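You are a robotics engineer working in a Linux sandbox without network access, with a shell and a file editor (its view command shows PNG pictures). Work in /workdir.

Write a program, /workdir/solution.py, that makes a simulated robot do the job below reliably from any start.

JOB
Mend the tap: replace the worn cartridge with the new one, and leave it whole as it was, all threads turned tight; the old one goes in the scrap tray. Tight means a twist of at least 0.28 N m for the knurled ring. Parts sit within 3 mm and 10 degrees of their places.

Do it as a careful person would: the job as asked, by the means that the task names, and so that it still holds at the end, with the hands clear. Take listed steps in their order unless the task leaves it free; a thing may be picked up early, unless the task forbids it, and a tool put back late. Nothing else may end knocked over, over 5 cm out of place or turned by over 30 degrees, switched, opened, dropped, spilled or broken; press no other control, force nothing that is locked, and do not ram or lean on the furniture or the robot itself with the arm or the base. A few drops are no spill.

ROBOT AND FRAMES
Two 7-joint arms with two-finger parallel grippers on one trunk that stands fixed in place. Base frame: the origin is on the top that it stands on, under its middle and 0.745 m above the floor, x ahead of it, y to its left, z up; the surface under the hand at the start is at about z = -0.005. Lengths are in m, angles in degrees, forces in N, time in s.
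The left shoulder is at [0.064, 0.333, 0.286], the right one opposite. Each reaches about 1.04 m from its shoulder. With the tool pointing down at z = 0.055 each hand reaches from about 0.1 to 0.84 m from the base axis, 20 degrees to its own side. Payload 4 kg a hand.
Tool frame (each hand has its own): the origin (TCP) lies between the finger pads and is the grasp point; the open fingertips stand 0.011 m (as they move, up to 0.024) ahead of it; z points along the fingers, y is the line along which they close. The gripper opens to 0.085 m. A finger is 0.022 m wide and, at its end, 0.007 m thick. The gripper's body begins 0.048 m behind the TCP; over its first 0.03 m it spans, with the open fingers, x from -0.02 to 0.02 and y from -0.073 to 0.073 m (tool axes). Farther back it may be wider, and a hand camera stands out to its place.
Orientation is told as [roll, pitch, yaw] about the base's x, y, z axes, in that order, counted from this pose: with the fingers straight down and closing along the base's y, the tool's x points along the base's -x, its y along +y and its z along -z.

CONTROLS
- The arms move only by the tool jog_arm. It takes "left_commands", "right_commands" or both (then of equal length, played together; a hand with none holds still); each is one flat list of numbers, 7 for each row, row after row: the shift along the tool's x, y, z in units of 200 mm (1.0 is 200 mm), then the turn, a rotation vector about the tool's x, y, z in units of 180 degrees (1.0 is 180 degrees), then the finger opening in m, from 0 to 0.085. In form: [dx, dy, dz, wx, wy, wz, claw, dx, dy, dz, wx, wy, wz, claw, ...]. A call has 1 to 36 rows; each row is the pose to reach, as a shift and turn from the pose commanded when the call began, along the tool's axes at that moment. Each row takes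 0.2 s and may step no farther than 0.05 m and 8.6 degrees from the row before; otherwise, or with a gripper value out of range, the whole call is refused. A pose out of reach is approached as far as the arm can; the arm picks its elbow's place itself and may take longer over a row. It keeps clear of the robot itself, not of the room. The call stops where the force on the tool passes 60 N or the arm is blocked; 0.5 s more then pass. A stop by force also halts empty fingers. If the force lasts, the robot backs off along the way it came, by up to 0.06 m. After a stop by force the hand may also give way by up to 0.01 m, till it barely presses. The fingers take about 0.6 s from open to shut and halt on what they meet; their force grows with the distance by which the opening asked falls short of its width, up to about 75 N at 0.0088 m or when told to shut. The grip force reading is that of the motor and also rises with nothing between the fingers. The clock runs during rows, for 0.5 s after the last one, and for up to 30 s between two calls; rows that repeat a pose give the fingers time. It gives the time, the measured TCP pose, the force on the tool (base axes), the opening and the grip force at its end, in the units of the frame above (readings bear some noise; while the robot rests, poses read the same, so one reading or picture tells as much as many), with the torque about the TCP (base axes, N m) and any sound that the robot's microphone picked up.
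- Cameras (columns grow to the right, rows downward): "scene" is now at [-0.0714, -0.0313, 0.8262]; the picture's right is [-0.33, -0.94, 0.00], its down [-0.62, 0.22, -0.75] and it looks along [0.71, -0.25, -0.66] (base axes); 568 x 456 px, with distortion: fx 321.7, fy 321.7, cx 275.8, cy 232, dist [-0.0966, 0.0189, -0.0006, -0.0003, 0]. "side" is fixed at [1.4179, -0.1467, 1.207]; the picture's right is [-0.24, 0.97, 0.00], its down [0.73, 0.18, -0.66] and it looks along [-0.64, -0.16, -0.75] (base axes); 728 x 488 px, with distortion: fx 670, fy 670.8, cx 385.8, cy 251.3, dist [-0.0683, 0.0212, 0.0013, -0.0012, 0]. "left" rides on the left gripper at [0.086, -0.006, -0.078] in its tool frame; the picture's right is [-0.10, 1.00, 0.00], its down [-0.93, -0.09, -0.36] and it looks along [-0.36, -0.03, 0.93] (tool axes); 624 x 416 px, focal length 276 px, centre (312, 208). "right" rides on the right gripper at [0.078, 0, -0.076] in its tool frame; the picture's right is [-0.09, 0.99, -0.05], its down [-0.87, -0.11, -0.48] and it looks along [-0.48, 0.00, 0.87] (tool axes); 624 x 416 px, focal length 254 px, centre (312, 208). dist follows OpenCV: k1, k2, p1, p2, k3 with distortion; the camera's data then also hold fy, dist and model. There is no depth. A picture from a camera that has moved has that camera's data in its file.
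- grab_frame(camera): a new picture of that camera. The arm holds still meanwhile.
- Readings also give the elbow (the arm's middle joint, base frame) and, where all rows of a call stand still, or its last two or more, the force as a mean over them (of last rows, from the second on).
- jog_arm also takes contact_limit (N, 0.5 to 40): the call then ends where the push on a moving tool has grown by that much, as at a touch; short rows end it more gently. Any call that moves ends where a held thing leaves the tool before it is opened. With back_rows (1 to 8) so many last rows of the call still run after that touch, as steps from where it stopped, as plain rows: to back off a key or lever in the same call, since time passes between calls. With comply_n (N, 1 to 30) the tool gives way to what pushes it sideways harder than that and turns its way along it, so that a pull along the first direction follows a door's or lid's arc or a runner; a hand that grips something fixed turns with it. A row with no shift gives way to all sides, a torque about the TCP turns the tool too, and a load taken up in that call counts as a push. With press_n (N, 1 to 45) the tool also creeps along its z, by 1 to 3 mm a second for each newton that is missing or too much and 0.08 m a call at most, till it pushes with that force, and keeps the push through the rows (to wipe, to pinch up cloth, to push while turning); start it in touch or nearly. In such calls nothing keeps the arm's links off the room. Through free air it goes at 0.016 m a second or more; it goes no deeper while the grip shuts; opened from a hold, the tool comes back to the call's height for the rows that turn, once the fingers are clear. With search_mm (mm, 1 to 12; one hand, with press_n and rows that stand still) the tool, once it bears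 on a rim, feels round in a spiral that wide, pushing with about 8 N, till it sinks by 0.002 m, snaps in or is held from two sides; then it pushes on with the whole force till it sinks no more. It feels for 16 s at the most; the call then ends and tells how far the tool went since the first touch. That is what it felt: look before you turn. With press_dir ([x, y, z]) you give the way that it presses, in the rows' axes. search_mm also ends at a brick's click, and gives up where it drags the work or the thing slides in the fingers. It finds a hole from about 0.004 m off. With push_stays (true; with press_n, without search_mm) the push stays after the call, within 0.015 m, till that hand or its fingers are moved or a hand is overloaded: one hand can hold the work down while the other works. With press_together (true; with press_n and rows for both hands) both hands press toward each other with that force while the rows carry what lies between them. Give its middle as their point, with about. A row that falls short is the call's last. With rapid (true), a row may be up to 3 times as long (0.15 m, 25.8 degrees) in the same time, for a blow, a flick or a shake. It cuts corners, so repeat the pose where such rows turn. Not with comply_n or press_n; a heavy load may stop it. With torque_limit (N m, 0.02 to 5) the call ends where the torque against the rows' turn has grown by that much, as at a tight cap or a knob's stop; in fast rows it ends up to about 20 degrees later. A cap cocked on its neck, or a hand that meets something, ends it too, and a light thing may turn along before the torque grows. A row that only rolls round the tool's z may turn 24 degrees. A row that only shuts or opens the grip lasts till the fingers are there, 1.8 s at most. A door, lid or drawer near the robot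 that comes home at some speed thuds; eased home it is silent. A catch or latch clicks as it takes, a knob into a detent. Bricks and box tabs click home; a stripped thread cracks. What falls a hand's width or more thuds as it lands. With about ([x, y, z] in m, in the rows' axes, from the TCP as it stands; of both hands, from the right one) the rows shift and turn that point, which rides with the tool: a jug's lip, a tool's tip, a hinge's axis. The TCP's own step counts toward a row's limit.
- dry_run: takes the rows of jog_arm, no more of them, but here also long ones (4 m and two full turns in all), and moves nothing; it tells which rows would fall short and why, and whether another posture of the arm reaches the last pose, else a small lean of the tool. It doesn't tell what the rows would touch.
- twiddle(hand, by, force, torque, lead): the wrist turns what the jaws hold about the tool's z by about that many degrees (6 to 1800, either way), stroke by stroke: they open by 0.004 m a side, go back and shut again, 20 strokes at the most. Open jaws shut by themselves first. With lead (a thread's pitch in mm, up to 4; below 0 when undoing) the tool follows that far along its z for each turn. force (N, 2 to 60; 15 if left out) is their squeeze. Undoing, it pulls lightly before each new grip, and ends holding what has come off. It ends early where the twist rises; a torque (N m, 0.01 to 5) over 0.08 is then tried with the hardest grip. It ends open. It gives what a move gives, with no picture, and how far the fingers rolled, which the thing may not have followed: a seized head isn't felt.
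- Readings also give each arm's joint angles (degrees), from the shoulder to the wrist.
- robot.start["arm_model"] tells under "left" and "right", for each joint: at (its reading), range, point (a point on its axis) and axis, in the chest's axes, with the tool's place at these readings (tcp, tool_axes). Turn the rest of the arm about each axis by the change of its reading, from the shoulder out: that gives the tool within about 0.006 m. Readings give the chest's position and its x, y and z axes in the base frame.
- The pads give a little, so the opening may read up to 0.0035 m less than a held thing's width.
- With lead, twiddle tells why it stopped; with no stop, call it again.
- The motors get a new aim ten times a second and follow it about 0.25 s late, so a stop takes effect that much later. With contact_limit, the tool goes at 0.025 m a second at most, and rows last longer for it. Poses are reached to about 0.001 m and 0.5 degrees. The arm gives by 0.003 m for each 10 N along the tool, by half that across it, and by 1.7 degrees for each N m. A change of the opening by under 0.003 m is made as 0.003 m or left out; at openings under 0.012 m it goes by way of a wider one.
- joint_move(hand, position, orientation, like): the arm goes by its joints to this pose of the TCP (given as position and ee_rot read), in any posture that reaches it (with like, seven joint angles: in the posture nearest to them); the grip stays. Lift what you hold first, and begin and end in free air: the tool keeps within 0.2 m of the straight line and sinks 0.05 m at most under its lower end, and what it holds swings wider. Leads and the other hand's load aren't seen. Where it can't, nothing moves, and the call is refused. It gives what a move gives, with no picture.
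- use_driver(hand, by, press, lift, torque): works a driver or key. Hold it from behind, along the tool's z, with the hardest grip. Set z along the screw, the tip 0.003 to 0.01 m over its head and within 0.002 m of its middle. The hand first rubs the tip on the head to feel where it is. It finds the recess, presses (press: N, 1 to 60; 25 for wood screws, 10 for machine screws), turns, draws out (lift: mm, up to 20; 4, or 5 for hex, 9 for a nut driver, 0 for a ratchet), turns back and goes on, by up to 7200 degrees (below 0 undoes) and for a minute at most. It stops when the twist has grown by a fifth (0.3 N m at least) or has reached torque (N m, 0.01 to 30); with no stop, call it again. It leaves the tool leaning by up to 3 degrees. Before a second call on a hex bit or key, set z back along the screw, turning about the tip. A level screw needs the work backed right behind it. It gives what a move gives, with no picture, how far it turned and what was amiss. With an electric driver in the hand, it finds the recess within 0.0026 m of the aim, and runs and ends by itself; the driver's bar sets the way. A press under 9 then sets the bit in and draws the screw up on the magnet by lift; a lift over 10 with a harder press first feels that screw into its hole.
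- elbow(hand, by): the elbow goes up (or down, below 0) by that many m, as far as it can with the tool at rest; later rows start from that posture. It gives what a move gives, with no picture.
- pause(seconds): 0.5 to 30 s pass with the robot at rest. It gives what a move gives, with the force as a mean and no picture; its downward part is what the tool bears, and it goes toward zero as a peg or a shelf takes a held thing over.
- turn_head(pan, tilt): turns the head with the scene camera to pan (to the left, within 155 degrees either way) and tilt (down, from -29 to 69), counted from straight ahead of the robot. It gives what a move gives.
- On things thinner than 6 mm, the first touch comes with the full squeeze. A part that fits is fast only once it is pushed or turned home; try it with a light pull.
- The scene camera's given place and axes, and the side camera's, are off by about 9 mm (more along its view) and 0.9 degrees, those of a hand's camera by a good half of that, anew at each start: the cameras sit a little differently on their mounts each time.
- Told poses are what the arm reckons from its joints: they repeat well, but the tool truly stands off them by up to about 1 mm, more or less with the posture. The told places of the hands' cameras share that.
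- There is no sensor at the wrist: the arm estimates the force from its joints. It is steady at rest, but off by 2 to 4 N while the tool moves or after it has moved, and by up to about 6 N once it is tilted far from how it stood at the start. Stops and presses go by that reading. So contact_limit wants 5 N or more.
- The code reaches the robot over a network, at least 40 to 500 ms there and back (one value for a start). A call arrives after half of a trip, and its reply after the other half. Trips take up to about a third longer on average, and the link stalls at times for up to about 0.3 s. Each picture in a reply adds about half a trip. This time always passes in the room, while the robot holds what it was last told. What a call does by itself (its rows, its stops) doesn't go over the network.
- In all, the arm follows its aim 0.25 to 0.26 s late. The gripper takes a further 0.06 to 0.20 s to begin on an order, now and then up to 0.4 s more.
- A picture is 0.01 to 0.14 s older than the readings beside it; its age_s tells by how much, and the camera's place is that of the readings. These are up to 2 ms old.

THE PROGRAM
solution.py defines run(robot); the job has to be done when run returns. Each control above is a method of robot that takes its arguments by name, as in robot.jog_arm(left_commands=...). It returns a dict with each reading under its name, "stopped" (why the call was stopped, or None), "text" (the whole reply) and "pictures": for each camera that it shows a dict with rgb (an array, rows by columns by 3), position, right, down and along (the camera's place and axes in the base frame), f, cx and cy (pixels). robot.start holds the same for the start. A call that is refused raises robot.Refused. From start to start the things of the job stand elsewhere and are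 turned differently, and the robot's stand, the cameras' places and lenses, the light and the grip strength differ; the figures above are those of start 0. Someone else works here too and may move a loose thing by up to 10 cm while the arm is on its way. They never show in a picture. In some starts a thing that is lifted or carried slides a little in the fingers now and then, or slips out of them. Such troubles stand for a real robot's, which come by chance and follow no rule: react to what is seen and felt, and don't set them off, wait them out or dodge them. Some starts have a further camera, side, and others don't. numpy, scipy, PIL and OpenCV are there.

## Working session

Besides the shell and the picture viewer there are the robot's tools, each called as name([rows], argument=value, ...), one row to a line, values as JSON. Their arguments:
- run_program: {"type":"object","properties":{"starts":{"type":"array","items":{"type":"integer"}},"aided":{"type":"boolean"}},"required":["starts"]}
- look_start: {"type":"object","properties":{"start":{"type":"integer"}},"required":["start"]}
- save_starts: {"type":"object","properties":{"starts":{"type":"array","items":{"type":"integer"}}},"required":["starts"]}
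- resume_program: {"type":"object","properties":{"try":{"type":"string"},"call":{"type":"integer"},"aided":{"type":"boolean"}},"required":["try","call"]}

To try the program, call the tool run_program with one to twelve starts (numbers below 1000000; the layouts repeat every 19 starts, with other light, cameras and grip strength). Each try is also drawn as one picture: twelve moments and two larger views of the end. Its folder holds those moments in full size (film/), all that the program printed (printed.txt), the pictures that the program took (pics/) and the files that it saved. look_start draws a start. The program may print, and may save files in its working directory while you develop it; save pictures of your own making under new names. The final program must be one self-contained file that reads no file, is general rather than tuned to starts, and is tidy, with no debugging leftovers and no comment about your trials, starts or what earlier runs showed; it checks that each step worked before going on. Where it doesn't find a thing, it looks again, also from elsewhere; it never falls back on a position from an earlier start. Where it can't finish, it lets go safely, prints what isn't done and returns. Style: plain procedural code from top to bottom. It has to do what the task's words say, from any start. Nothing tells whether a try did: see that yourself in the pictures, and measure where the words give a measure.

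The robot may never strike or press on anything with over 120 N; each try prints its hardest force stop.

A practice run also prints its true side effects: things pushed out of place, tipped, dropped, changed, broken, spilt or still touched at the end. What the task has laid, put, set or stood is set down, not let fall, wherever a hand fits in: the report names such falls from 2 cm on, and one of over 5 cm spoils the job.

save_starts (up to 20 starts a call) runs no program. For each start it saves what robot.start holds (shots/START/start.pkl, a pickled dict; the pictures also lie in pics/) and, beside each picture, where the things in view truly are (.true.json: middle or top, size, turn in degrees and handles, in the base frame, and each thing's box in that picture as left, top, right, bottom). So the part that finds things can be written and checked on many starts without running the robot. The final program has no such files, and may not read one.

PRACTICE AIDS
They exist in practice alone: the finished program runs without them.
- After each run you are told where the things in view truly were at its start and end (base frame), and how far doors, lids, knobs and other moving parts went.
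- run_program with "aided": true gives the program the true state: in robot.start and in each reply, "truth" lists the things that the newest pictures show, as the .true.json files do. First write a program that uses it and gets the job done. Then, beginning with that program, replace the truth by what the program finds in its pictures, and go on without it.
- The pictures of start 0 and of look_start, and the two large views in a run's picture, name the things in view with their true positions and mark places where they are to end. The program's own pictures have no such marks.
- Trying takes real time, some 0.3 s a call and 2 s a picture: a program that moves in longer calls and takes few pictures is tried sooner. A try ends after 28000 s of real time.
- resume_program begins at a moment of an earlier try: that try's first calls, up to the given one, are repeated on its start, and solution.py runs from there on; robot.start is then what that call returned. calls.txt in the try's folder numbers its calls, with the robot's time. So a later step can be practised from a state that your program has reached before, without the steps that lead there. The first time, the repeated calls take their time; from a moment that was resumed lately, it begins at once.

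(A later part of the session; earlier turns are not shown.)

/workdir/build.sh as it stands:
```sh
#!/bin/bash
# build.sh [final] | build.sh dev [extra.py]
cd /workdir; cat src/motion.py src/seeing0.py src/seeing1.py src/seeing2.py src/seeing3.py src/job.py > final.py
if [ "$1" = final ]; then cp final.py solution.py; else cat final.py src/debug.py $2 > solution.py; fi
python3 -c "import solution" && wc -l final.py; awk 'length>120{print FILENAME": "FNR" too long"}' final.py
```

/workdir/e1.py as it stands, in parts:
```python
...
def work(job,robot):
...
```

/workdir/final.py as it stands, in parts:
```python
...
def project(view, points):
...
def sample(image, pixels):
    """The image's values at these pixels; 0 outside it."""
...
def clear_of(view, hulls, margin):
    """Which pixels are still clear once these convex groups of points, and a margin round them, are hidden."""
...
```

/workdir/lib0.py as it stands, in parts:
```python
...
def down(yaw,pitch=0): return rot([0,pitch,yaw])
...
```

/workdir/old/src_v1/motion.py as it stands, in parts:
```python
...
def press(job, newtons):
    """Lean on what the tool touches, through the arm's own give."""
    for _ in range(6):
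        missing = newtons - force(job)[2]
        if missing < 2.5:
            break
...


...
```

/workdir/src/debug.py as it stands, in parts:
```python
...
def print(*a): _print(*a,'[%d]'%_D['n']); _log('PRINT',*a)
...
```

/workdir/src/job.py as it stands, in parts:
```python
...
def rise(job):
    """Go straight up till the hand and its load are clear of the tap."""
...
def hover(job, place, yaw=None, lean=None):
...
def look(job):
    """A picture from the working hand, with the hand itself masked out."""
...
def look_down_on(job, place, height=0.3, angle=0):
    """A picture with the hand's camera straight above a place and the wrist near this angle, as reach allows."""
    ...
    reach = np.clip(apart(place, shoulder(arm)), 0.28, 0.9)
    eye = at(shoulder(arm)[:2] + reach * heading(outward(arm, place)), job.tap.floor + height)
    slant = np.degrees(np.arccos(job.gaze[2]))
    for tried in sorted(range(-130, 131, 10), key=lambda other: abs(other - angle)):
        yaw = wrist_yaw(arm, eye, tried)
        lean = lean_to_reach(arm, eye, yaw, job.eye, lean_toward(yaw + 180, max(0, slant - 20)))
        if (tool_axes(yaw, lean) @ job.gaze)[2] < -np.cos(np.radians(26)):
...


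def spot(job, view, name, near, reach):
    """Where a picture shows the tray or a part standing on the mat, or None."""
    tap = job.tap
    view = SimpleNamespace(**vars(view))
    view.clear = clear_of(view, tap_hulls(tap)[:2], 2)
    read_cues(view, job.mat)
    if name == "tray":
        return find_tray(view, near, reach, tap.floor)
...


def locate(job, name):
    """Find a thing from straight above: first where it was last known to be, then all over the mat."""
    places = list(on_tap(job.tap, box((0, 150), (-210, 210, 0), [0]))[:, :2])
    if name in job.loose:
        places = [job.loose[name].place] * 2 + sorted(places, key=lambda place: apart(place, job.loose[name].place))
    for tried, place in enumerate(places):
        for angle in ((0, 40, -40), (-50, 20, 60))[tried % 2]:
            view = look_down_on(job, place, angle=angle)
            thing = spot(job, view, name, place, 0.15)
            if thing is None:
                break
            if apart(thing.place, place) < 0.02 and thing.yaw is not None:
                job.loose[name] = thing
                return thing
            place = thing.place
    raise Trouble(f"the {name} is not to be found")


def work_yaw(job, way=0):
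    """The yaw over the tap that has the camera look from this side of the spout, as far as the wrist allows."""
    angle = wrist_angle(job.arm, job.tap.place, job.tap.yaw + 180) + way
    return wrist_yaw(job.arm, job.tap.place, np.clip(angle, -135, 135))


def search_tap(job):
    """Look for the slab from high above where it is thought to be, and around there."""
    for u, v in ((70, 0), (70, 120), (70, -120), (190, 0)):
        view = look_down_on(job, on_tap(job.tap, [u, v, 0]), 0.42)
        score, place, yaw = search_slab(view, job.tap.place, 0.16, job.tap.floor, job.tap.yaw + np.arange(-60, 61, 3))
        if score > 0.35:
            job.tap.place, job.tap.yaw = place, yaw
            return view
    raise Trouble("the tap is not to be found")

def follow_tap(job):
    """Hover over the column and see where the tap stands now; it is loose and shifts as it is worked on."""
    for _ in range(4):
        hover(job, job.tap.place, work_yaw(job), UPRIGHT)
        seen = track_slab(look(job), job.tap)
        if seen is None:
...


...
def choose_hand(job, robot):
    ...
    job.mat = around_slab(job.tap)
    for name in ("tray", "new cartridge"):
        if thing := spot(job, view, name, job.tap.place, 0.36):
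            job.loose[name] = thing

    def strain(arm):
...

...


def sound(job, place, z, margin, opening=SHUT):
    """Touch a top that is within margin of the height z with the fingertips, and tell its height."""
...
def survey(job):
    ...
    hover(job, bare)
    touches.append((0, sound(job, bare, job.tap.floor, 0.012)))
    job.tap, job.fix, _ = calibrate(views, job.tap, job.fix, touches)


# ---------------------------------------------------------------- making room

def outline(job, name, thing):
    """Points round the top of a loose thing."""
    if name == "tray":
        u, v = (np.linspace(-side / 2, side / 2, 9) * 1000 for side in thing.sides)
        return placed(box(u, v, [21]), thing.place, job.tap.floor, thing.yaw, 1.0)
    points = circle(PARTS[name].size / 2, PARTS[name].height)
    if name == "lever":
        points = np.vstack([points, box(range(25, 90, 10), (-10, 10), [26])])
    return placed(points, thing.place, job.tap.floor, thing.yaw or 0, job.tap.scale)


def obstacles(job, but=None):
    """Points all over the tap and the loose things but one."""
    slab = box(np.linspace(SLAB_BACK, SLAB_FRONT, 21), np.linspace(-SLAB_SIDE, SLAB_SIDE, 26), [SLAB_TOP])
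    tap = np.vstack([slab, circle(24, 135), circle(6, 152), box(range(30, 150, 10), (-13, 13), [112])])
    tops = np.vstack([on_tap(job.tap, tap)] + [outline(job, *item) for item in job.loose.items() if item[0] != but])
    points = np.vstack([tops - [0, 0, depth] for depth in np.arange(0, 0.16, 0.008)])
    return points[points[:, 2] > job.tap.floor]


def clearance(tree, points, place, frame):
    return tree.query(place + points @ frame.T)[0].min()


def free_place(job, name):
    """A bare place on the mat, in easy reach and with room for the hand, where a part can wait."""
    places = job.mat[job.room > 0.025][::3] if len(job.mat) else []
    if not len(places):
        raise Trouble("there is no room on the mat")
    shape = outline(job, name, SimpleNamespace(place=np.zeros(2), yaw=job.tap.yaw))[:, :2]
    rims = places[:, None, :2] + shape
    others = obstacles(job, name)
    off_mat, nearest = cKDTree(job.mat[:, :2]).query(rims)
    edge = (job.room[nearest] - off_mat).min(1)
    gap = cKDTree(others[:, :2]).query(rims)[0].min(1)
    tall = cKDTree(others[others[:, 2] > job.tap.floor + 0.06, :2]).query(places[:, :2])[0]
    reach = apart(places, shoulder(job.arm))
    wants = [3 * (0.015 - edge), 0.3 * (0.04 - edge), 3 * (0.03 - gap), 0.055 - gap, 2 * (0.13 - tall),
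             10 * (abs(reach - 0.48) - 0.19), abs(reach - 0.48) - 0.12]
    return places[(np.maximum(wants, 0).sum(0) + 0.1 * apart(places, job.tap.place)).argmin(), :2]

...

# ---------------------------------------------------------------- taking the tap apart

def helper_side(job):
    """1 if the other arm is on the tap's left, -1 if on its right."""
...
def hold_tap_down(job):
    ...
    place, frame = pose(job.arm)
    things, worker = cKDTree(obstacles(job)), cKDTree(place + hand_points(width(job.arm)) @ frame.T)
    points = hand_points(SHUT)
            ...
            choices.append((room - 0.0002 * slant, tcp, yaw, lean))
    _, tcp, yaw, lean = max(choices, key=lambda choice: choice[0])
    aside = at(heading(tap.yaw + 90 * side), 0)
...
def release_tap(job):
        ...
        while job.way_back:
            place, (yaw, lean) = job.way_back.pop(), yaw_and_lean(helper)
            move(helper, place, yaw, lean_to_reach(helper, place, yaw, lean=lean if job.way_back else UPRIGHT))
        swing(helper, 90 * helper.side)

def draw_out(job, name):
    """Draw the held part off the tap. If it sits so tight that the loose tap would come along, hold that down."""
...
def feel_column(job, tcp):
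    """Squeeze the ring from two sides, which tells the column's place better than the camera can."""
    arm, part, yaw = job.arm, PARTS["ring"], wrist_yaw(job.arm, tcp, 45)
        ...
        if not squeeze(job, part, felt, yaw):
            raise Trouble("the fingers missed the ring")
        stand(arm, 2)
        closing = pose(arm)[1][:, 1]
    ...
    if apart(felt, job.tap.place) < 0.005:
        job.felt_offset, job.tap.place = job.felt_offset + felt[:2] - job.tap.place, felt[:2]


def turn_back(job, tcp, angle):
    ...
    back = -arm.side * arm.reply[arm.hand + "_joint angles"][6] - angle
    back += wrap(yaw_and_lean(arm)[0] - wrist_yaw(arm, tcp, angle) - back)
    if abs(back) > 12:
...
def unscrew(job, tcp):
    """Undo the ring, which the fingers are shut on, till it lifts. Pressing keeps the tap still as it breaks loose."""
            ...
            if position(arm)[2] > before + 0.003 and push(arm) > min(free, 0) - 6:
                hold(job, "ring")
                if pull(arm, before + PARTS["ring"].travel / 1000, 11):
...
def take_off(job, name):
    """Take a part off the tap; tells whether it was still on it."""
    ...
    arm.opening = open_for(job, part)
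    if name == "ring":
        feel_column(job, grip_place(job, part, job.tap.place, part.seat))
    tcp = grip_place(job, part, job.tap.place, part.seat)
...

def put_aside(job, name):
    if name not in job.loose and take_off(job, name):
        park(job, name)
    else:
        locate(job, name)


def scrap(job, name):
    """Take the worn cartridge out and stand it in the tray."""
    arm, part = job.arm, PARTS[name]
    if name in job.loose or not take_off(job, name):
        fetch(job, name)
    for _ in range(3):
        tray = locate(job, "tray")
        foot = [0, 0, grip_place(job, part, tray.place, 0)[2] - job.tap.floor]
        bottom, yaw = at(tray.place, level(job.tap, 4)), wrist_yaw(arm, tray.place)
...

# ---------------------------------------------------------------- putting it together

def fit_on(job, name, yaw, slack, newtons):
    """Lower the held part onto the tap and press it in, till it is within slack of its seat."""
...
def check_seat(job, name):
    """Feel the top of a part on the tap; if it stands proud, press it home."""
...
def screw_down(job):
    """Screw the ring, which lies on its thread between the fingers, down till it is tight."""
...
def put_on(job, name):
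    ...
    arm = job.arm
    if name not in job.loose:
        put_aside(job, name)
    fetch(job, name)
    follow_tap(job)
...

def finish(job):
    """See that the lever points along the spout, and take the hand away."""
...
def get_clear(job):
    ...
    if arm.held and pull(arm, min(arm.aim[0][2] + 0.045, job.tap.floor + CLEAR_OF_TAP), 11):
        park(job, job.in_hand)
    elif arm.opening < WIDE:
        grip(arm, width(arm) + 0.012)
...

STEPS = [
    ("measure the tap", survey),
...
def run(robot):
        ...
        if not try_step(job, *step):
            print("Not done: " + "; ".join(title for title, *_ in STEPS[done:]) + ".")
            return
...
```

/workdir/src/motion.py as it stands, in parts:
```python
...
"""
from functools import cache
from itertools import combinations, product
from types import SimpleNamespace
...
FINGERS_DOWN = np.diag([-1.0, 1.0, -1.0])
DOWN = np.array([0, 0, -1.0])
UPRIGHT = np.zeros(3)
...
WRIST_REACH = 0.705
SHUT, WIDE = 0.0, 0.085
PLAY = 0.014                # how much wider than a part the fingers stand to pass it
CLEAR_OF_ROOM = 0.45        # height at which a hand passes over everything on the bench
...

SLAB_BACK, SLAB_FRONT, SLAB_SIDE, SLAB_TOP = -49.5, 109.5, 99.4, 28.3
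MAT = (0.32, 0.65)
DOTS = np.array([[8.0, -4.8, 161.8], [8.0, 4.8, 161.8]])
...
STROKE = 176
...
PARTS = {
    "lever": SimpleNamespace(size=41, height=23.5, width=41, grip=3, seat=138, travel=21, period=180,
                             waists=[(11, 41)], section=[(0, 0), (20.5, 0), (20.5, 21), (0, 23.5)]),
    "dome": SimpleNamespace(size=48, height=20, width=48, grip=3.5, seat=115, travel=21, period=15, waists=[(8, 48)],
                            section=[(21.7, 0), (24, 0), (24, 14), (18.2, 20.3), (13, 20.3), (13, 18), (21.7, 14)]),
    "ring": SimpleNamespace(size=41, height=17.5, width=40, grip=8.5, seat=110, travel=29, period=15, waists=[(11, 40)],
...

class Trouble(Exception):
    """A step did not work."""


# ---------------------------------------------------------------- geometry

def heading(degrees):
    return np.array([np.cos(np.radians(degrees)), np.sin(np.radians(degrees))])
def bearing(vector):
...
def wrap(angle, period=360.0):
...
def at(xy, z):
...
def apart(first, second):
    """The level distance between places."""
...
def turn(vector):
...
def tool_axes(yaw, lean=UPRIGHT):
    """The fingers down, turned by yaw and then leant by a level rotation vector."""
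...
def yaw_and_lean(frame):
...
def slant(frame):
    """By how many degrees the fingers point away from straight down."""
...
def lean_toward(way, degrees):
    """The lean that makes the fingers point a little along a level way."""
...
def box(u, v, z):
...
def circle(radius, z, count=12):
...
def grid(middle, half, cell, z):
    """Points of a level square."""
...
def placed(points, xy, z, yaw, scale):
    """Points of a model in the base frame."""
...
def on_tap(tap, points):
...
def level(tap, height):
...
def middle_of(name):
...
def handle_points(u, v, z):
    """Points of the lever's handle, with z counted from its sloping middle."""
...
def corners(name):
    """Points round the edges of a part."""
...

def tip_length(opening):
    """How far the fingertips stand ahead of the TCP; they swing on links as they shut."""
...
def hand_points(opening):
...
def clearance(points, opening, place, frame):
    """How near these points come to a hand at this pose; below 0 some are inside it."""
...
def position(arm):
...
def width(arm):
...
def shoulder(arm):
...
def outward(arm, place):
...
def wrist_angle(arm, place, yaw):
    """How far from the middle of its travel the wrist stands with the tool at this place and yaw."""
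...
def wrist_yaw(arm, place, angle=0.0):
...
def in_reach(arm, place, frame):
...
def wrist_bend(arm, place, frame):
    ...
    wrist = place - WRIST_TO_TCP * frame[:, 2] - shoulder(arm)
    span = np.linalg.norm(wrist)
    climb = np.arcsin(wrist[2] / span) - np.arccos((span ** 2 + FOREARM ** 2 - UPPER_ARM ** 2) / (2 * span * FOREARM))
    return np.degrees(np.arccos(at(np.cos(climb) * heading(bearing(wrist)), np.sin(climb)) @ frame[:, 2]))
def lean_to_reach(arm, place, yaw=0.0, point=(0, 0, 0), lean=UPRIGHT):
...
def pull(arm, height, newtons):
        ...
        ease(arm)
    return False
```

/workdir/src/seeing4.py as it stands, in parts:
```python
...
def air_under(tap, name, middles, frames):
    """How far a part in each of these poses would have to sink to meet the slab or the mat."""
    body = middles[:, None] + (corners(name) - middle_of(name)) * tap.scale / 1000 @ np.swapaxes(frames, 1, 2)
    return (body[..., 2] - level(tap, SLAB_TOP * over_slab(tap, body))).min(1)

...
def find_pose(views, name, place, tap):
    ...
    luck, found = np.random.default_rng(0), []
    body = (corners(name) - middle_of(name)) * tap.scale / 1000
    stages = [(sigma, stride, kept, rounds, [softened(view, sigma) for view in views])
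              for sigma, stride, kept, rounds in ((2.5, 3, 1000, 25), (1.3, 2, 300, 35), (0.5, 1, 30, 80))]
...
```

View /workdir/start0/pics/000_side.png

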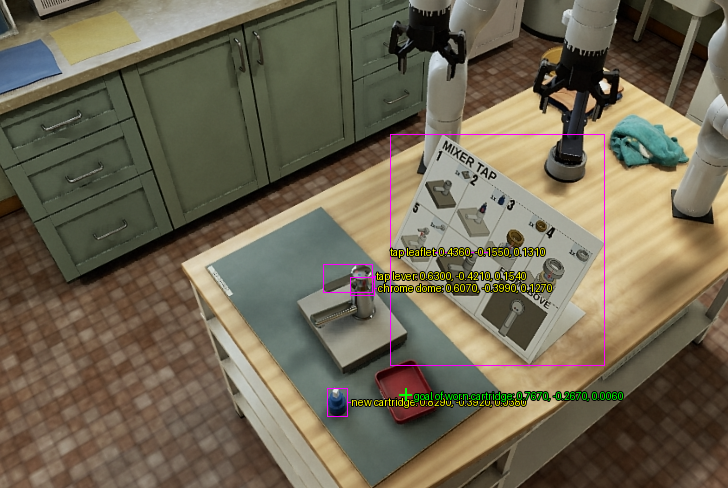

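```bash
cd /workdir && python3 - <<'E'
import re
s=open('src/job.py').read()
def sub(a,b):
    global s
    assert s.count(a)==1,(s.count(a),a)
    s=s.replace(a,b)
def between(a,b,new):
    global s
    i=s.index(a); j=s.index(b,i); s=s[:i]+new+s[j:]

sub('''    slant = np.degrees(np.arccos(job.gaze[2]))
''','''    squint = np.degrees(np.arccos(job.gaze[2]))
''')
sub("max(0, slant - 20)","max(0, squint - 20)")
sub('''def spot(job, view, name, near, reach):
    """Where a picture shows the tray or a part standing on the mat, or None."""
    tap = job.tap
    view = SimpleNamespace(**vars(view))
    view.clear = clear_of(view, tap_hulls(tap)[:2], 2)
    read_cues(view, job.mat)
''','''def without(job, view, hulls=()):
    """A picture with the tap's body and these other things masked out, and with its cues read."""
    return read_cues(altered(view, clear=clear_of(view, [*tap_hulls(job.tap)[:2], *hulls], 2)), job.mat)


def spot(job, view, name, near, reach):
    """Where a picture shows the tray or a part standing on the mat, or None."""
    tap, view = job.tap, without(job, view)
''')
between('def locate(job, name):','def work_yaw','''def locate(job, name):
    """Find a standing thing from straight above: first where it was last known to be, then all over the mat."""
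    places = list(on_tap(job.tap, box((0, 150), (-210, 210, 0), [0]))[:, :2])
    if known := job.loose.pop(name, None):
        places = [known.place] * 2 + sorted(places, key=lambda place: apart(place, known.place))
    for tried, place in enumerate(places):
        for angle in ((0, 40, -40), (-50, 20, 60))[tried % 2]:
            view = look_down_on(job, place, angle=angle)
            thing = spot(job, view, name, place, 0.15)
            if thing is None:
                break
            if apart(thing.place, place) < 0.02 and thing.yaw is not None:
                job.loose[name] = thing
                return thing
            place = thing.place
    raise Trouble(f"the {name} is not to be found")


def standing(job, name, thing):
    """The middle and the axes of a part that stands on the mat."""
    return at(thing.place, level(job.tap, PARTS[name].height / 2)), turn([0, 0, thing.yaw or 0])


def still_there(job, name, thing, slack):
    """Look from just above a part, and tell whether it stands upright within slack of where it is thought to."""
    middle, axes = standing(job, name, thing)
    middles = grid(middle, 0.02, 0.001, middle[2]).reshape(-1, 3)
    view = softened(without(job, look(job)), 1.3)
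    scores = pose_scores([view], name, middles, np.tile(axes, (len(middles), 1, 1)), job.tap)
    return scores.max() > 0.06 and apart(middles[scores.argmax()], middle) < slack


''')
sub('''    eye = at(shoulder(arm)[:2] + reach * heading(outward(arm, place)), job.tap.floor + height)
''','''    eye = at(shoulder(arm)[:2] + reach * heading(outward(arm, place)), job.tap.floor + height)
    eye[:2] += heading(job.tap.yaw) * max((job.tap.place - eye[:2]) @ heading(job.tap.yaw) - 0.07, 0)
''')
sub('''    for name in ("tray", "new cartridge"):
        seen = (spot(job, view, name, view.place, 0.22) for view in views[1:3])
        job.loose[name] = next(filter(None, seen), None) or locate(job, name)
''','''    job.loose = {name: thing for view in views[2:0:-1] for name in ("tray", "new cartridge")
                 if (thing := spot(job, view, name, view.place, 0.22))}
    if "tray" not in job.loose:
        locate(job, "tray")
''')
sub('''    touches.append((0, sound(job, bare, job.tap.floor, 0.012)))
    job.tap, job.fix, _ = calibrate(views, job.tap, job.fix, touches)
''','''    touches.append((0, sound(job, bare, job.tap.floor, 0.012)))
    job.tap, job.fix, _ = calibrate(views, job.tap, job.fix, touches)
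    job.first_views = [without(job, view, tap_hulls(job.tap)[2:]) for view in views[:3]]
''')

between('def outline(job, name, thing):','# ---------------------------------------------------------------- taking the tap apart','''def outline(job, name, thing):
    """Convex groups of points on a loose thing."""
    if name != "tray":
        return [body_points(job.tap, name, *standing(job, name, thing))]
    u, v = (np.linspace(-side / 2, side / 2, 17) * 1000 for side in thing.sides)
    walls = [wall for end in (0, -1) for wall in (box(u, [v[end]], (0, 21)), box([u[end]], v, (0, 21)))]
    return [placed(wall, thing.place, job.tap.floor, thing.yaw, 1.0) for wall in walls]


def obstacles(job, but=None, above=0.003):
    """Points all over the tap, the loose things but one and what may stand behind the mat, from this height up."""
    slab = box(np.linspace(SLAB_BACK, SLAB_FRONT, 21), np.linspace(-SLAB_SIDE, SLAB_SIDE, 26), [SLAB_TOP])
    column = np.vstack([circle(29, 36, 24), circle(24, 135, 24), circle(6, 152)])
    tops = [on_tap(job.tap, points) for points in (slab, column, box([-185], range(-320, 321, 16), [160]))]
    tops += [points for item in job.loose.items() if item[0] != but for points in outline(job, *item)]
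    spout = on_tap(job.tap, box(range(30, 150, 8), (-13, 0, 13), (70, 91, 112)))
    points = np.vstack([spout] + [np.vstack(tops) + depth * DOWN for depth in np.arange(0, 0.16, 0.008)])
    return points[points[:, 2] > job.tap.floor + above]


def free_place(job, name):
    """A bare place on the mat, in easy reach and with room for the hand, where a part can wait."""
    places = job.mat[job.room > 0.025][::3] if len(job.mat) else []
    if not len(places):
        raise Trouble("there is no room on the mat")
    rims = places[:, None, :2] + placed(corners(name), [0, 0], 0, job.tap.yaw, job.tap.scale)[:, :2]
    others = np.vstack([obstacles(job)] + [at(thing.place, job.tap.floor) for thing in job.loose.values()])
    off_mat, nearest = cKDTree(job.mat[:, :2]).query(rims)
    edge = (job.room[nearest] - off_mat).min(1)
    gap = cKDTree(np.unique(others[:, :2], axis=0)).query(rims)[0].min(1)
    tall = cKDTree(others[others[:, 2] > job.tap.floor + 0.06, :2]).query(places[:, :2])[0]
    reach = apart(places, shoulder(job.arm))
    wants = [3 * (0.015 - edge), 0.3 * (0.04 - edge), 3 * (0.03 - gap), 0.055 - gap, 2 * (0.13 - tall),
             10 * (abs(reach - 0.48) - 0.19), abs(reach - 0.48) - 0.12]
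    return places[(np.maximum(wants, 0).sum(0) + 0.1 * apart(places, job.tap.place)).argmin(), :2]


def grip_yaws(job, name, thing):
    """The yaws at which an upright hand can squeeze a part on the mat; two, square to each other, centre it."""
    arm, part = job.arm, PARTS[name]
    things, tcp, angles = obstacles(job, name), grip_place(job, part, thing.place, 0), np.arange(-155, 156, 5)
    if not in_reach(arm, tcp + [0, 0, 0.03], FINGERS_DOWN):
        return []
    room = [min(clearance(things, open_for(job, part), tcp, tool_axes(wrist_yaw(arm, tcp, angle))), 0.02)
            for angle in angles]
    choices = [(-np.inf, [])]
    for offset in np.arange(0, 360, part.period):
        last = wrist_angle(arm, tcp, thing.yaw + offset)
        at_tap = wrist_angle(arm, job.tap.place, job.tap.yaw + offset) if part.period >= 90 else 0
        for first in (last,) if name == "lever" else (last, last - 90, last + 90):
            wrist = max(abs(first), abs(last), abs(at_tap))
            least = np.interp(np.linspace(first, last, 10), angles, room).min()
            if wrist < 155 and least > 0.001:
                merit = least - 0.00005 * wrist + (0.02 if first != last and least > 0.005 else 0)
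                choices.append((merit, [last] if first == last else [first, last]))
    return [wrist_yaw(arm, tcp, angle) for angle in max(choices)[1]]


def access(job, things, grasp, middle, axes):
    """How well the hand gets at a part in this pose: the room on its way there, less for a wrist near its stops."""
    place, frame = hand_pose(grasp, middle, axes)
    way = [place - back * frame[:, 2] - up * DOWN for back, up in ((0, 0), (0.03, 0), (0.06, 0), (0.06, 0.05))]
    near = things[apart(things, place) < 0.3]
    room = min([0.01] + [clearance(near, grasp.width + PLAY, passed, frame) for passed in way if len(near)])
    wound = abs(wrist_angle(job.arm, place, yaw_and_lean(frame)[0])) + slant(frame)
    return room - 0.00002 * wound - 0.003 * max(wound - 155, wrist_bend(job.arm, way[2], frame) - 112, 0)


# ---------------------------------------------------------------- handling parts

def open_for(job, part):
    return max(part.width * job.tap.scale / 1000 + PLAY, 0.028)


def grip_place(job, part, place, foot):
    """Where the TCP is when it holds a part from above whose foot is at this height over the mat."""
    return at(place, level(job.tap, foot + part.grip) + tip_length(part.width * job.tap.scale / 1000))


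def hand_pose(grasp, middle, axes):
    """A grasp tells the hand's pose in the part's own frame, counted from the part's middle."""
    return middle + axes @ grasp.place, axes @ grasp.frame


def come_over(job, part, tcp, yaw):
    """Stand with the fingertips just above a part that is to be held at tcp."""
    move(job.arm, tcp + [0, 0, (part.height - part.grip + 14) / 1000], yaw, UPRIGHT, step=0.025, rest=1)


def squeeze(job, part, tcp, yaw):
    """Sink round a part with care and shut the fingers; tells whether the part is between them."""
    if touch_down(job.arm, tcp[2]):
        raise Trouble("the fingers came down on something")
    move_exactly(job.arm, tcp, yaw)
    widths = np.array([part.width] + [across for _, across in part.waists]) * job.tap.scale / 1000
    return abs(grip(job.arm, SHUT) - widths).min() < 0.004


def hold(job, name, yaw):
    """Note that the fingers hold a part from above, turned by this yaw against it."""
    place = grip_place(job, PARTS[name], [0, 0], -PARTS[name].height / 2) - [0, 0, job.tap.floor]
    job.arm.held = SimpleNamespace(name=name, width=width(job.arm), place=place, frame=tool_axes(yaw))


def resting_pose(job, foot):
    """The best pose of the hand for its load to rest at this place, on whichever face is nearest to being down."""
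    arm, tap, grasp = job.arm, job.tap, job.arm.held
    things, choices = obstacles(job, above=foot[2] - tap.floor + 0.003), []
    held_yaw, held_lean = yaw_and_lean(grasp.frame)
    held_lean = held_lean * np.clip(wrap(slant(grasp.frame), 90), -25, 25) / max(slant(grasp.frame), 1)
    for turned in range(-180, 180, 6):
        yaw, wanted = tap.yaw + turned + held_yaw, turn([0, 0, tap.yaw + turned]) @ held_lean
        lean = lean_to_reach(arm, foot + [0, 0, 0.045], yaw, -grasp.place @ grasp.frame, wanted)
        axes = tool_axes(yaw, lean) @ grasp.frame.T
        middle = foot + DOWN * body_points(tap, grasp.name, np.zeros(3), axes)[:, 2].min()
        amiss = 0.001 * np.linalg.norm(lean - wanted) + 0.0005 * abs(turned) * (grasp.name == "lever")
        choices.append((access(job, things, grasp, middle, axes) - amiss, hand_pose(grasp, middle, axes)))
    return max(choices, key=lambda choice: choice[0])[1]


def set_down(job, foot):
    """Lower the held part till it rests at this place."""
    tcp, frame = resting_pose(job, foot)
    yaw, lean = yaw_and_lean(frame)
    hover(job, tcp, yaw)
    move(job.arm, tcp + [0, 0, 0.018], yaw, lean, step=0.025, rest=1)
    if not touch_down(job.arm, tcp[2] - 0.03):
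        raise Trouble(f"the {job.arm.held.name} found nothing to rest on")
    ease(job.arm)


def park(job):
    """Stand the held part on the mat; the lever lies as it did on the tap."""
    arm, grasp, room = job.arm, job.arm.held, job.room
    place = free_place(job, grasp.name)
    job.room = room * (apart(job.mat, place) > 0.03)        # if this fails, the next try goes elsewhere
    set_down(job, at(place, job.tap.floor))
    job.room = room
    thing = SimpleNamespace(place=place, yaw=bearing((arm.aim[1] @ grasp.frame.T)[:, 0]))
    let_go(arm)
    if not still_there(job, grasp.name, thing, 0.012):
        raise Trouble(f"the {grasp.name} does not stand where it was put")
    job.loose[grasp.name] = thing


def fetch(job, name):
    """Pick a part off the mat, upright and centred between the fingers. One that stands awkwardly is moved first."""
    arm, part = job.arm, PARTS[name]
    for _ in range(4):
        rise(job)
        arm.opening = WIDE
        thing = locate(job, name)
        tcp, yaws = grip_place(job, part, thing.place, 0), grip_yaws(job, name, thing)
        del job.loose[name]
        if not yaws:
            stand_up(job, name, *standing(job, name, thing))
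            continue
        hover(job, tcp, yaws[0])
        arm.opening = min(part.size / 1000 + 0.03, WIDE)
        come_over(job, part, tcp, yaws[0])
        if still_there(job, name, thing, 0.005):
            break
        job.loose[name] = thing
    else:
        del job.loose[name]
        raise Trouble(f"the {name} does not stand where it was seen")
    for yaw in yaws:
        grip(arm, open_for(job, part))
        if not squeeze(job, part, tcp, yaw):
            raise Trouble(f"the fingers missed the {name}")
    hold(job, name, yaws[-1] - thing.yaw)
    shift(arm, 0.02, 0.005)


# ---------------------------------------------------------------- parts that have fallen

def find_fallen(job, name):
    """Look all over and around the mat for a part that lies anyhow, and tell its middle and its axes."""
    rise(job)
    job.arm.opening = WIDE
    follow_tap(job)
    known = [points for item in job.loose.items() for points in outline(job, *item)]
    views = [without(job, look_down_on(job, on_tap(job.tap, [120, v, 0]), 0.36), known) for v in (-170, 0, 170)]
    fits = [(0.06, None, None)]
    for place in likely_places(views, job.first_views, job.tap, job.mat):
        way, close = outward(job.arm, place), []
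        for offset in (0.13 * heading(way + 90), 0.1 * heading(way), 0.13 * heading(way - 90), 0):
            with suppress(Trouble):
                close.append(without(job, look_down_on(job, place + offset), known))
        score, middle, axes = find_pose(views + close, name, place, job.tap)
        inside = (body_points(job.tap, name, middle, axes) + middle) / 2
        blue = max(sample(view.cues["blue"], project(view, inside)).mean() for view in views + close)
        if (blue > 0.4) == (name == "new cartridge"):
            fits.append((score, middle, axes))
            if score > 0.12:
                break
    _, middle, axes = max(fits, key=lambda fit: fit[0])
    if middle is None:
        raise Trouble(f"the {name} is not to be found")
    return middle, axes


def grasps(tap, name, pitches, depths):
    """Ways to hold a part: coming at these angles from its top, with the fingertips so many mm past its waist."""
    waists = [(across, [0, 0, z], turn([0, 0, a])) for z, across in PARTS[name].waists for a in range(0, 360, 15)]
    if name == "lever":
        waists += [(23, middle_of(name), turn([a, 0, 0])) for a in (-90, 90)]
        waists += [(20, handle_points([62], [0], [0])[0], turn([0, 0, a])) for a in (0, 180)]
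    body = body_points(tap, name, np.zeros(3), np.eye(3))
    for (across, waist, axes), pitch, depth in product(waists, pitches, depths):
        opening, frame = across * tap.scale / 1000, axes @ turn([0, pitch, 0]) @ FINGERS_DOWN
        place = (waist - middle_of(name)) * tap.scale / 1000 + frame[:, 2] * (depth / 1000 - tip_length(opening))
        if all(clearance(body, opening + more, place, frame) > 0 for more in (0.002, PLAY)):
            yield SimpleNamespace(name=name, width=opening, place=place, frame=frame, depth=depth)


def best_grasp(job, name, middle, axes):
    """The best way to take a part in this pose: with room, deep, steep, and if that can be, from its top."""
    ground = body_points(job.tap, name, middle, axes)[:, 2].min()
    things, choices = obstacles(job, above=ground - job.tap.floor + 0.003), []
    for grasp in grasps(job.tap, name, range(0, 360, 15), (9, 5, 1.5)):
        place, frame = hand_pose(grasp, middle, axes)
        if slant(frame) < 50 and all(in_reach(job.arm, place - back * frame[:, 2], frame) for back in (0, 0.06)):
            low = max(ground + 0.0012 - place[2] - (hand_points(grasp.width) @ frame[2]).min(), 0)
            merit = 0.0003 * grasp.depth - 0.0001 * slant(frame) + 0.005 * (slant(grasp.frame) < 35) - 3 * low
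            choices.append((merit + access(job, things, grasp, middle, axes), grasp))
    merit, grasp = max(choices, key=lambda choice: choice[0], default=(-np.inf, None))
    if merit < -0.015:
        raise Trouble(f"the hand can't get at the {name}")
    return grasp


def take(arm, grasp, place):
    """Go gently along the fingers to a place, and shut them on a part."""
    way = arm.aim[1][:, 2]
    blocked = creep(arm, way, place) and way @ (place - position(arm)) > 0.004
    slide(arm, way * (way @ (position(arm) - arm.aim[0])), 0.005)
    if blocked or abs(grip(arm, SHUT) - grasp.width) > 0.004:
        grip(arm, grasp.width + PLAY)
        slide(arm, -0.06 * way, 0.015)
        raise Trouble(f"the fingers missed the {grasp.name}")
    arm.held = altered(grasp, width=width(arm))


def pick_up(job, name, middle, axes):
    arm, grasp = job.arm, best_grasp(job, name, middle, axes)
    place, frame = hand_pose(grasp, middle, axes)
    back, (yaw, lean) = place - 0.06 * frame[:, 2], yaw_and_lean(frame)
    hover(job, back, yaw)
    arm.opening = grasp.width + PLAY
    move_exactly(arm, back, yaw, lean)
    take(arm, grasp, place)
    slide(arm, back - place, 0.006)


def hands_gap(first, second):
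    """The least room between two hands that come to and leave these grasps of one part."""
    gap = 0.01 if first.frame[:, 2] @ second.frame[:, 2] < 0.3 else -1
    for still, moving in ((first, second), (second, first)):
        points = still.place + hand_points(still.width) @ still.frame.T
        for more, back in ((0, 0), (PLAY, 0), (PLAY, 0.025)):
            if gap > 0:
                place = moving.place - back * moving.frame[:, 2]
                gap = min(gap, clearance(points, moving.width + more, place, moving.frame))
    return gap


def plan_relay(tap, held):
    """Grasps by which the other hand and then this one take a part over, so that it ends held from its top."""
    seconds = [(hands_gap(held, grasp), grasp) for grasp in grasps(tap, held.name, range(90, 271, 45), [6])]
    seconds = sorted(seconds, key=lambda pair: -pair[0])[:25]
    plans = [(min(gap, hands_gap(second, third)), second, third)
             for (gap, second), third in product(seconds, grasps(tap, held.name, [0], [5])) if gap > 0]
    return max([(0.001,)] + plans, key=lambda plan: plan[0])[1:]


def hand_over(giver, taker, grasp):
    """Pass a part from hand to hand, high in front of the chest, with the hands leaning toward each other."""
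    ways = [giver.held.frame[:, 2], grasp.frame[:, 2]]
    half = np.degrees(np.arccos(np.clip(ways[0] @ ways[1], -1, 1))) / 2
    wanted = [turn([-arm.side * half, 0, 0]) @ DOWN for arm in (giver, taker)]
    backs = giver.held.frame[:, 0] + 1.1 * grasp.frame[:, 0]
    axes = Rotation.align_vectors(wanted + [[1, 0, 1]], ways + [backs], [1, 1, 0.005])[0].as_matrix()
    for arm, wish in ((giver, giver.held), (taker, grasp)):
        place, frame = hand_pose(wish, MEETING, axes)
        move_by_joints(arm, place - 0.1 * frame[:, 2], frame, 0)
    taker.opening = grasp.width + PLAY
    for arm, goal in ((giver, hand_pose(giver.held, MEETING, axes)), (taker, (place - 0.06 * frame[:, 2], frame))):
        if jog(arm, [between(arm.aim, goal, min(row / 6, 1)) for row in range(1, 9)]) or miss(arm, goal)[0] > 3:
            raise Trouble("the hands can't be brought together")
    take(taker, grasp, place)
    let_go(giver, 0.1)
    slide(taker, -0.1 * frame[:, 2], 0.015)


def stand_up(job, name, middle, axes):
    """Take a part that lies anyhow, turn it over between the hands if need be, and stand it in a good place."""
    arm, helper = job.arm, job.helper
    pick_up(job, name, middle, axes)
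    if slant(arm.held.frame) > 35 and (relay := plan_relay(job.tap, arm.held)):
        rise(job)
        for each in (arm, helper):
            swing(each, 0)
        try:
            hand_over(arm, helper, relay[0])
            hand_over(helper, arm, relay[1])
        finally:
            if helper.held:
                swing(arm, 90 * arm.side)
                swing(helper, outward(helper, job.tap.place))
                with suppress(Trouble):
                    park(altered(job, arm=helper))
            swing(helper, 90 * helper.side)
            swing(arm, outward(arm, job.tap.place))
    park(job)


''')

between('    things, worker = cKDTree(obstacles(job))','    _, tcp, yaw, lean = max(choices','''    things, worker = obstacles(job, above=0.06), place + hand_points(width(job.arm)) @ frame.T
    choices = []
    for degrees, yaw in product((20, 26, 32), wrist_yaw(helper, tips, np.arange(-135, 136, 15))):
        lean = lean_to_reach(helper, tips, yaw, tip, lean_toward(tap.yaw - 90 * side, degrees))
        axes = tool_axes(yaw, lean)
        tcp = tips - axes @ tip
        room = min(2 * clearance(things, SHUT, tcp, axes), clearance(worker, SHUT, tcp, axes), 0.05)
        choices.append((room - 0.0002 * degrees, tcp, yaw, lean))
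''')
sub("yaw_and_lean(helper)\n","yaw_and_lean(helper.aim[1])\n")
sub("yaw_and_lean(arm)[0] - wrist_yaw","yaw_and_lean(arm.aim[1])[0] - wrist_yaw")
sub('''    """Squeeze the ring from two sides, which tells the column's place better than the camera can."""''',
    '''    """Squeeze the ring from two sides to learn the column's place better than by eye; tells whether it is there."""''')
sub('''            raise Trouble("the fingers missed the ring")
''','''            return False
''')
sub('''job.felt_offset + felt[:2] - job.tap.place, felt[:2]
''','''job.felt_offset + felt[:2] - job.tap.place, felt[:2]
    return True
''')
sub('''hold(job, "ring")''','''hold(job, "ring", 0)''')
between('''    if name == "ring":
        feel_column''','# ---------------------------------------------------------------- putting it together','''    if name == "ring" and not feel_column(job, grip_place(job, part, job.tap.place, part.seat)):
        let_go(arm)
        return False
    tcp = grip_place(job, part, job.tap.place, part.seat)
    yaw = work_yaw(job, -90 * helper_side(job))
    if name == "lever":
        yaw = wrist_yaw(arm, tcp, wrap(wrist_angle(arm, tcp, job.tap.yaw), 180))
    if name == "ring":
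        yaw = wrist_yaw(arm, tcp, -STROKE / 2)
    move(arm, arm.aim[0], yaw, UPRIGHT)
    come_over(job, part, tcp, yaw)
    if not squeeze(job, part, tcp, yaw):
        let_go(arm)
        return False
    if name == "ring":
        unscrew(job, tcp)
    else:
        hold(job, name, yaw - job.tap.yaw)
        draw_out(job, name)
    return True


def put_aside(job, name):
    """Stand a part on the mat: off the tap or, if it isn't there, from wherever it lies."""
    if name in job.loose:
        return
    if take_off(job, name):
        park(job)
    else:
        stand_up(job, name, *find_fallen(job, name))


def scrap(job, name):
    """Take the worn cartridge out, or up from where it lies, and set it down in the tray."""
    if job.loose.pop(name, None) or not take_off(job, name):
        pick_up(job, name, *find_fallen(job, name))
    for _ in range(3):
        tray = locate(job, "tray")
        set_down(job, at(tray.place, level(job.tap, 4)))
        view = without(job, look(job))
        pixels = project(view, placed(circle(33, 8, 36), tray.place, job.tap.floor, 0, job.tap.scale))
        if sample(view.cues["red"], pixels).sum() > 0.6 * sample(view.clear, pixels).sum():
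            job.loose[name] = SimpleNamespace(place=tray.place, yaw=0)
            return let_go(job.arm)
    raise Trouble("the tray is not under the worn cartridge")


''')
between('''    if name not in job.loose:
        put_aside(job, name)
    fetch''','def finish','''    put_aside(job, name)
    fetch(job, name)
    follow_tap(job)
    if name == "ring":
        fit_on(job, name, wrist_yaw(arm, job.tap.place, STROKE / 2), 0.013, 10)
        screw_down(job)
    else:
        yaw = work_yaw(job) if name == "dome" else job.tap.yaw + yaw_and_lean(arm.held.frame)[0]
        fit_on(job, name, yaw, 0.008, 42)
    ease(arm)
    let_go(arm)
    check_seat(job, name)


''')
sub("        park(job, job.in_hand)\n","        park(job)\n")
sub('''    for _ in range(4):
        try:
            if job.arm.held:''','''    for _ in range(6):
        try:
            if job.arm.held:''')
sub('''            print("Not done: "''','''            give_up(job)
            print("Not done: "''')
sub('''STEPS = [''','''def give_up(job):
    """Set down what the hand still holds, right where it is."""
    if job.arm.held:
        with suppress(Trouble):
            touch_down(job.arm, job.tap.floor)
            ease(job.arm)
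            let_go(job.arm, 0.08)


STEPS = [''')
open('src/job.py','w').write(s)

s=open('src/motion.py').read()
sub("from functools import cache\n","from contextlib import suppress\nfrom functools import cache\n")
sub('''class Trouble(Exception):
    """A step did not work."""
''','''class Trouble(Exception):
    """A step did not work."""


def altered(record, **changes):
    return SimpleNamespace(**{**vars(record), **changes})
''')
sub('''def tip_length(''','''def body_points(tap, name, middle, axes):
    """The same in the base frame, for one pose of the part or for many."""
    return middle[..., None, :] + (corners(name) - middle_of(name)) * tap.scale / 1000 @ np.swapaxes(axes, -1, -2)


def tip_length(''')
sub('''
SLAB_BACK, SLAB_FRONT''','''MEETING = np.array([0.48, 0, CLEAR_OF_ROOM])        # where a part passes from hand to hand

SLAB_BACK, SLAB_FRONT''')
sub("    span = np.linalg.norm(wrist)\n","    span = min(np.linalg.norm(wrist), WRIST_REACH)\n")
open('src/motion.py','w').write(s)
s=open('src/seeing4.py').read()
sub("    body = middles[:, None] + (corners(name) - middle_of(name)) * tap.scale / 1000 @ np.swapaxes(frames, 1, 2)\n","    body = body_points(tap, name, middles, frames)\n")
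sub("    body = (corners(name) - middle_of(name)) * tap.scale / 1000\n","    body = body_points(tap, name, np.zeros(3), np.eye(3))\n")
open('src/seeing4.py','w').write(s)
E
sed -i 's#src/seeing3.py src/job.py#src/seeing3.py src/seeing4.py src/job.py#' build.sh; ./build.sh final; cat tmp/t15.txt
```

```text
1771 final.py
 1 dome  t  0 rank  0 | 0.09 e186 t 53 | 0.24 [1 0 0] t  0 | 10s 9s 0
 6 dome  t180 rank  0 | 0.08 e125 t 90 | 0.26 [-1  0  1] t180 | 10s 10s 0
11 dome  t180 rank  0 | 0.06 e128 t 98 | 0.24 [ 0  0 -2] t180 | 10s 10s 0
16 dome  t180 rank  0 | 0.04 e251 t 69 | 0.40 [0 1 1] t180 | 10s 10s 0
21 dome  t  0 rank  0 | 0.05 e113 t101 | 0.31 [ 1  1 -2] t  0 | 10s 10s 0
28 dome  t180 rank  0 | 0.08 e137 t 90 | 0.38 [1 0 0] t180 | 10s 10s 0
31 dome  t180 rank  0 | 0.08 e244 t108 | 0.34 [-1  0  0] t180 | 10s 10s 0
34 dome  t 90 rank  0 | 0.06 e114 t 86 | 0.06 [ -7   9 -17] t 90 | 10s 9s 0
38 dome  t 61 rank  0 | 0.04 e170 t114 | 0.07 [-1  1 -2] t 65 | 10s 9s 0
42 dome  t 36 rank  0 | 0.06 e245 t 94 | 0.19 [0 1 0] t 36 | 10s 9s 0
46 dome  t180 rank  0 | 0.01 e254 t125 | 0.28 [-1  2  1] t180 | 10s 9s 0
 0 lever t178 rank -1 | 0.06 e228 t 90 | 0.25 [1 0 0] t177 | 9s 8s 0
 5 lever t  0 rank  0 | 0.10 e234 t 56 | 0.22 [-1  0  0] t  0 | 11s 11s 0
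10 lever t  0 rank  0 | 0.08 e182 t 95 | 0.27 [ 0  0 -1] t  0 | 11s 11s 0
15 lever t177 rank  0 | 0.07 e260 t122 | 0.41 [ 0  1 -1] t177 | 11s 11s 0
20 lever t 88 rank  0 | 0.10 e127 t 90 | 0.06 [4 5 2] t 95 | 11s 11s 0
25 lever t 90 rank  0 | 0.08 e 27 t 90 | 0.16 [-1  1 -2] t 90 | 11s 11s 0
27 lever t177 rank  0 | 0.13 e162 t 90 | 0.33 [ 1 -1 -1] t177 | 11s 11s 0
30 lever t177 rank  0 | 0.11 e192 t 75 | 0.32 [-1  0  0] t177 | 11s 10s 0
33 lever t177 rank  0 | 0.16 e126 t 90 | 0.41 [ 0  0 -1] t177 | 11s 10s 0
37 lever t  0 rank  0 | 0.11 e183 t118 | 0.28 [ 0  0 -2] t  0 | 10s 10s 0
41 lever t177 rank  0 | 0.07 e211 t103 | 0.36 [ 0  1 -1] t177 | 10s 10s 0
45 lever t177 rank  0 | 0.03 e190 t103 | 0.39 [ 0  1 -1] t177 | 11s 10s 0
 4 new c t 90 rank  3 | 0.05 e186 t 90 | 0.31 [ 0 -1  1] t 90 | 9s 8s 0
 9 new c t 90 rank -1 | -0.02 e170 t112 | 0.13 [-2 -1  0] t 90 | 9s 9s 0
14 new c t  0 rank  3 | 0.04 e219 t 90 | 0.27 [-1 -1 -1] t  0 | 9s 8s 0
19 new c t  0 rank  3 | 0.08 e131 t180 | 0.27 [-1  2  1] t  0 | 8s 8s 0
24 new c t  0 rank  0 | 0.01 e157 t180 | 0.28 [ 1  2 -1] t  0 | 9s 8s 0
32 new c t 90 rank  0 | 0.05 e190 t100 | 0.27 [-1  0  0] t 90 | 9s 9s 0
36 new c t 90 rank  1 | 0.06 e145 t 85 | 0.25 [ 1 -2  0] t 90 | 9s 9s 0
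40 new c t 90 rank  4 | 0.03 e251 t 90 | 0.15 [ 1 -1 -3] t 90 | 9s 9s 0
49 new c t 90 rank  1 | 0.06 e164 t 90 | 0.42 [-1  1  1] t 90 | 9s 9s 0
 2 ring  t 90 rank  0 | 0.12 e129 t130 | 0.17 [0 0 1] t 90 | 8s 9s 0
 7 ring  t180 rank  0 | 0.02 e252 t107 | 0.47 [ 0  0 -1] t180 | 9s 9s 0
12 ring  t  0 rank  0 | 0.08 e 93 t 92 | 0.42 [0 0 1] t  0 | 11s 8s 0
17 ring  t 90 rank  0 | 0.04 e225 t114 | 0.23 [1 1 0] t 90 | 15s 9s 0
22 ring  t180 rank  0 | 0.06 e165 t 63 | 0.50 [ 0  1 -1] t180 | 9s 9s 0
35 ring  t  0 rank  0 | 0.05 e113 t 90 | 0.56 [0 0 0] t  0 | 9s 9s 0
39 ring  t  0 rank  0 | 0.04 e131 t 74 | 0.55 [1 0 0] t  0 | 10s 10s 0
43 ring  t  0 rank  0 | 0.07 e195 t 83 | 0.53 [-1  1 -1] t  0 | 10s 9s 0
47 ring  t 64 rank  0 | 0.03 e232 t113 | 0.16 [0 2 0] t 64 | 10s 9s 0
18 worn  t  0 rank  0 | 0.03 e 88 t 90 | 0.18 [ 0 -1  1] t  0 | 9s 9s 0
23 worn  t 90 rank  0 | 0.03 e203 t148 | 0.14 [ 0 -1 -1] t 92 | 10s 10s 0
44 worn  t 90 rank  0 | 0.04 e129 t152 | 0.09 [ 0 -1  0] t 90 | 10s 9s 0
48 worn  t 90 rank  0 | 0.00 e281 t140 | 0.18 [ 0 -2 -1] t 90 | 10s 9s 0
```

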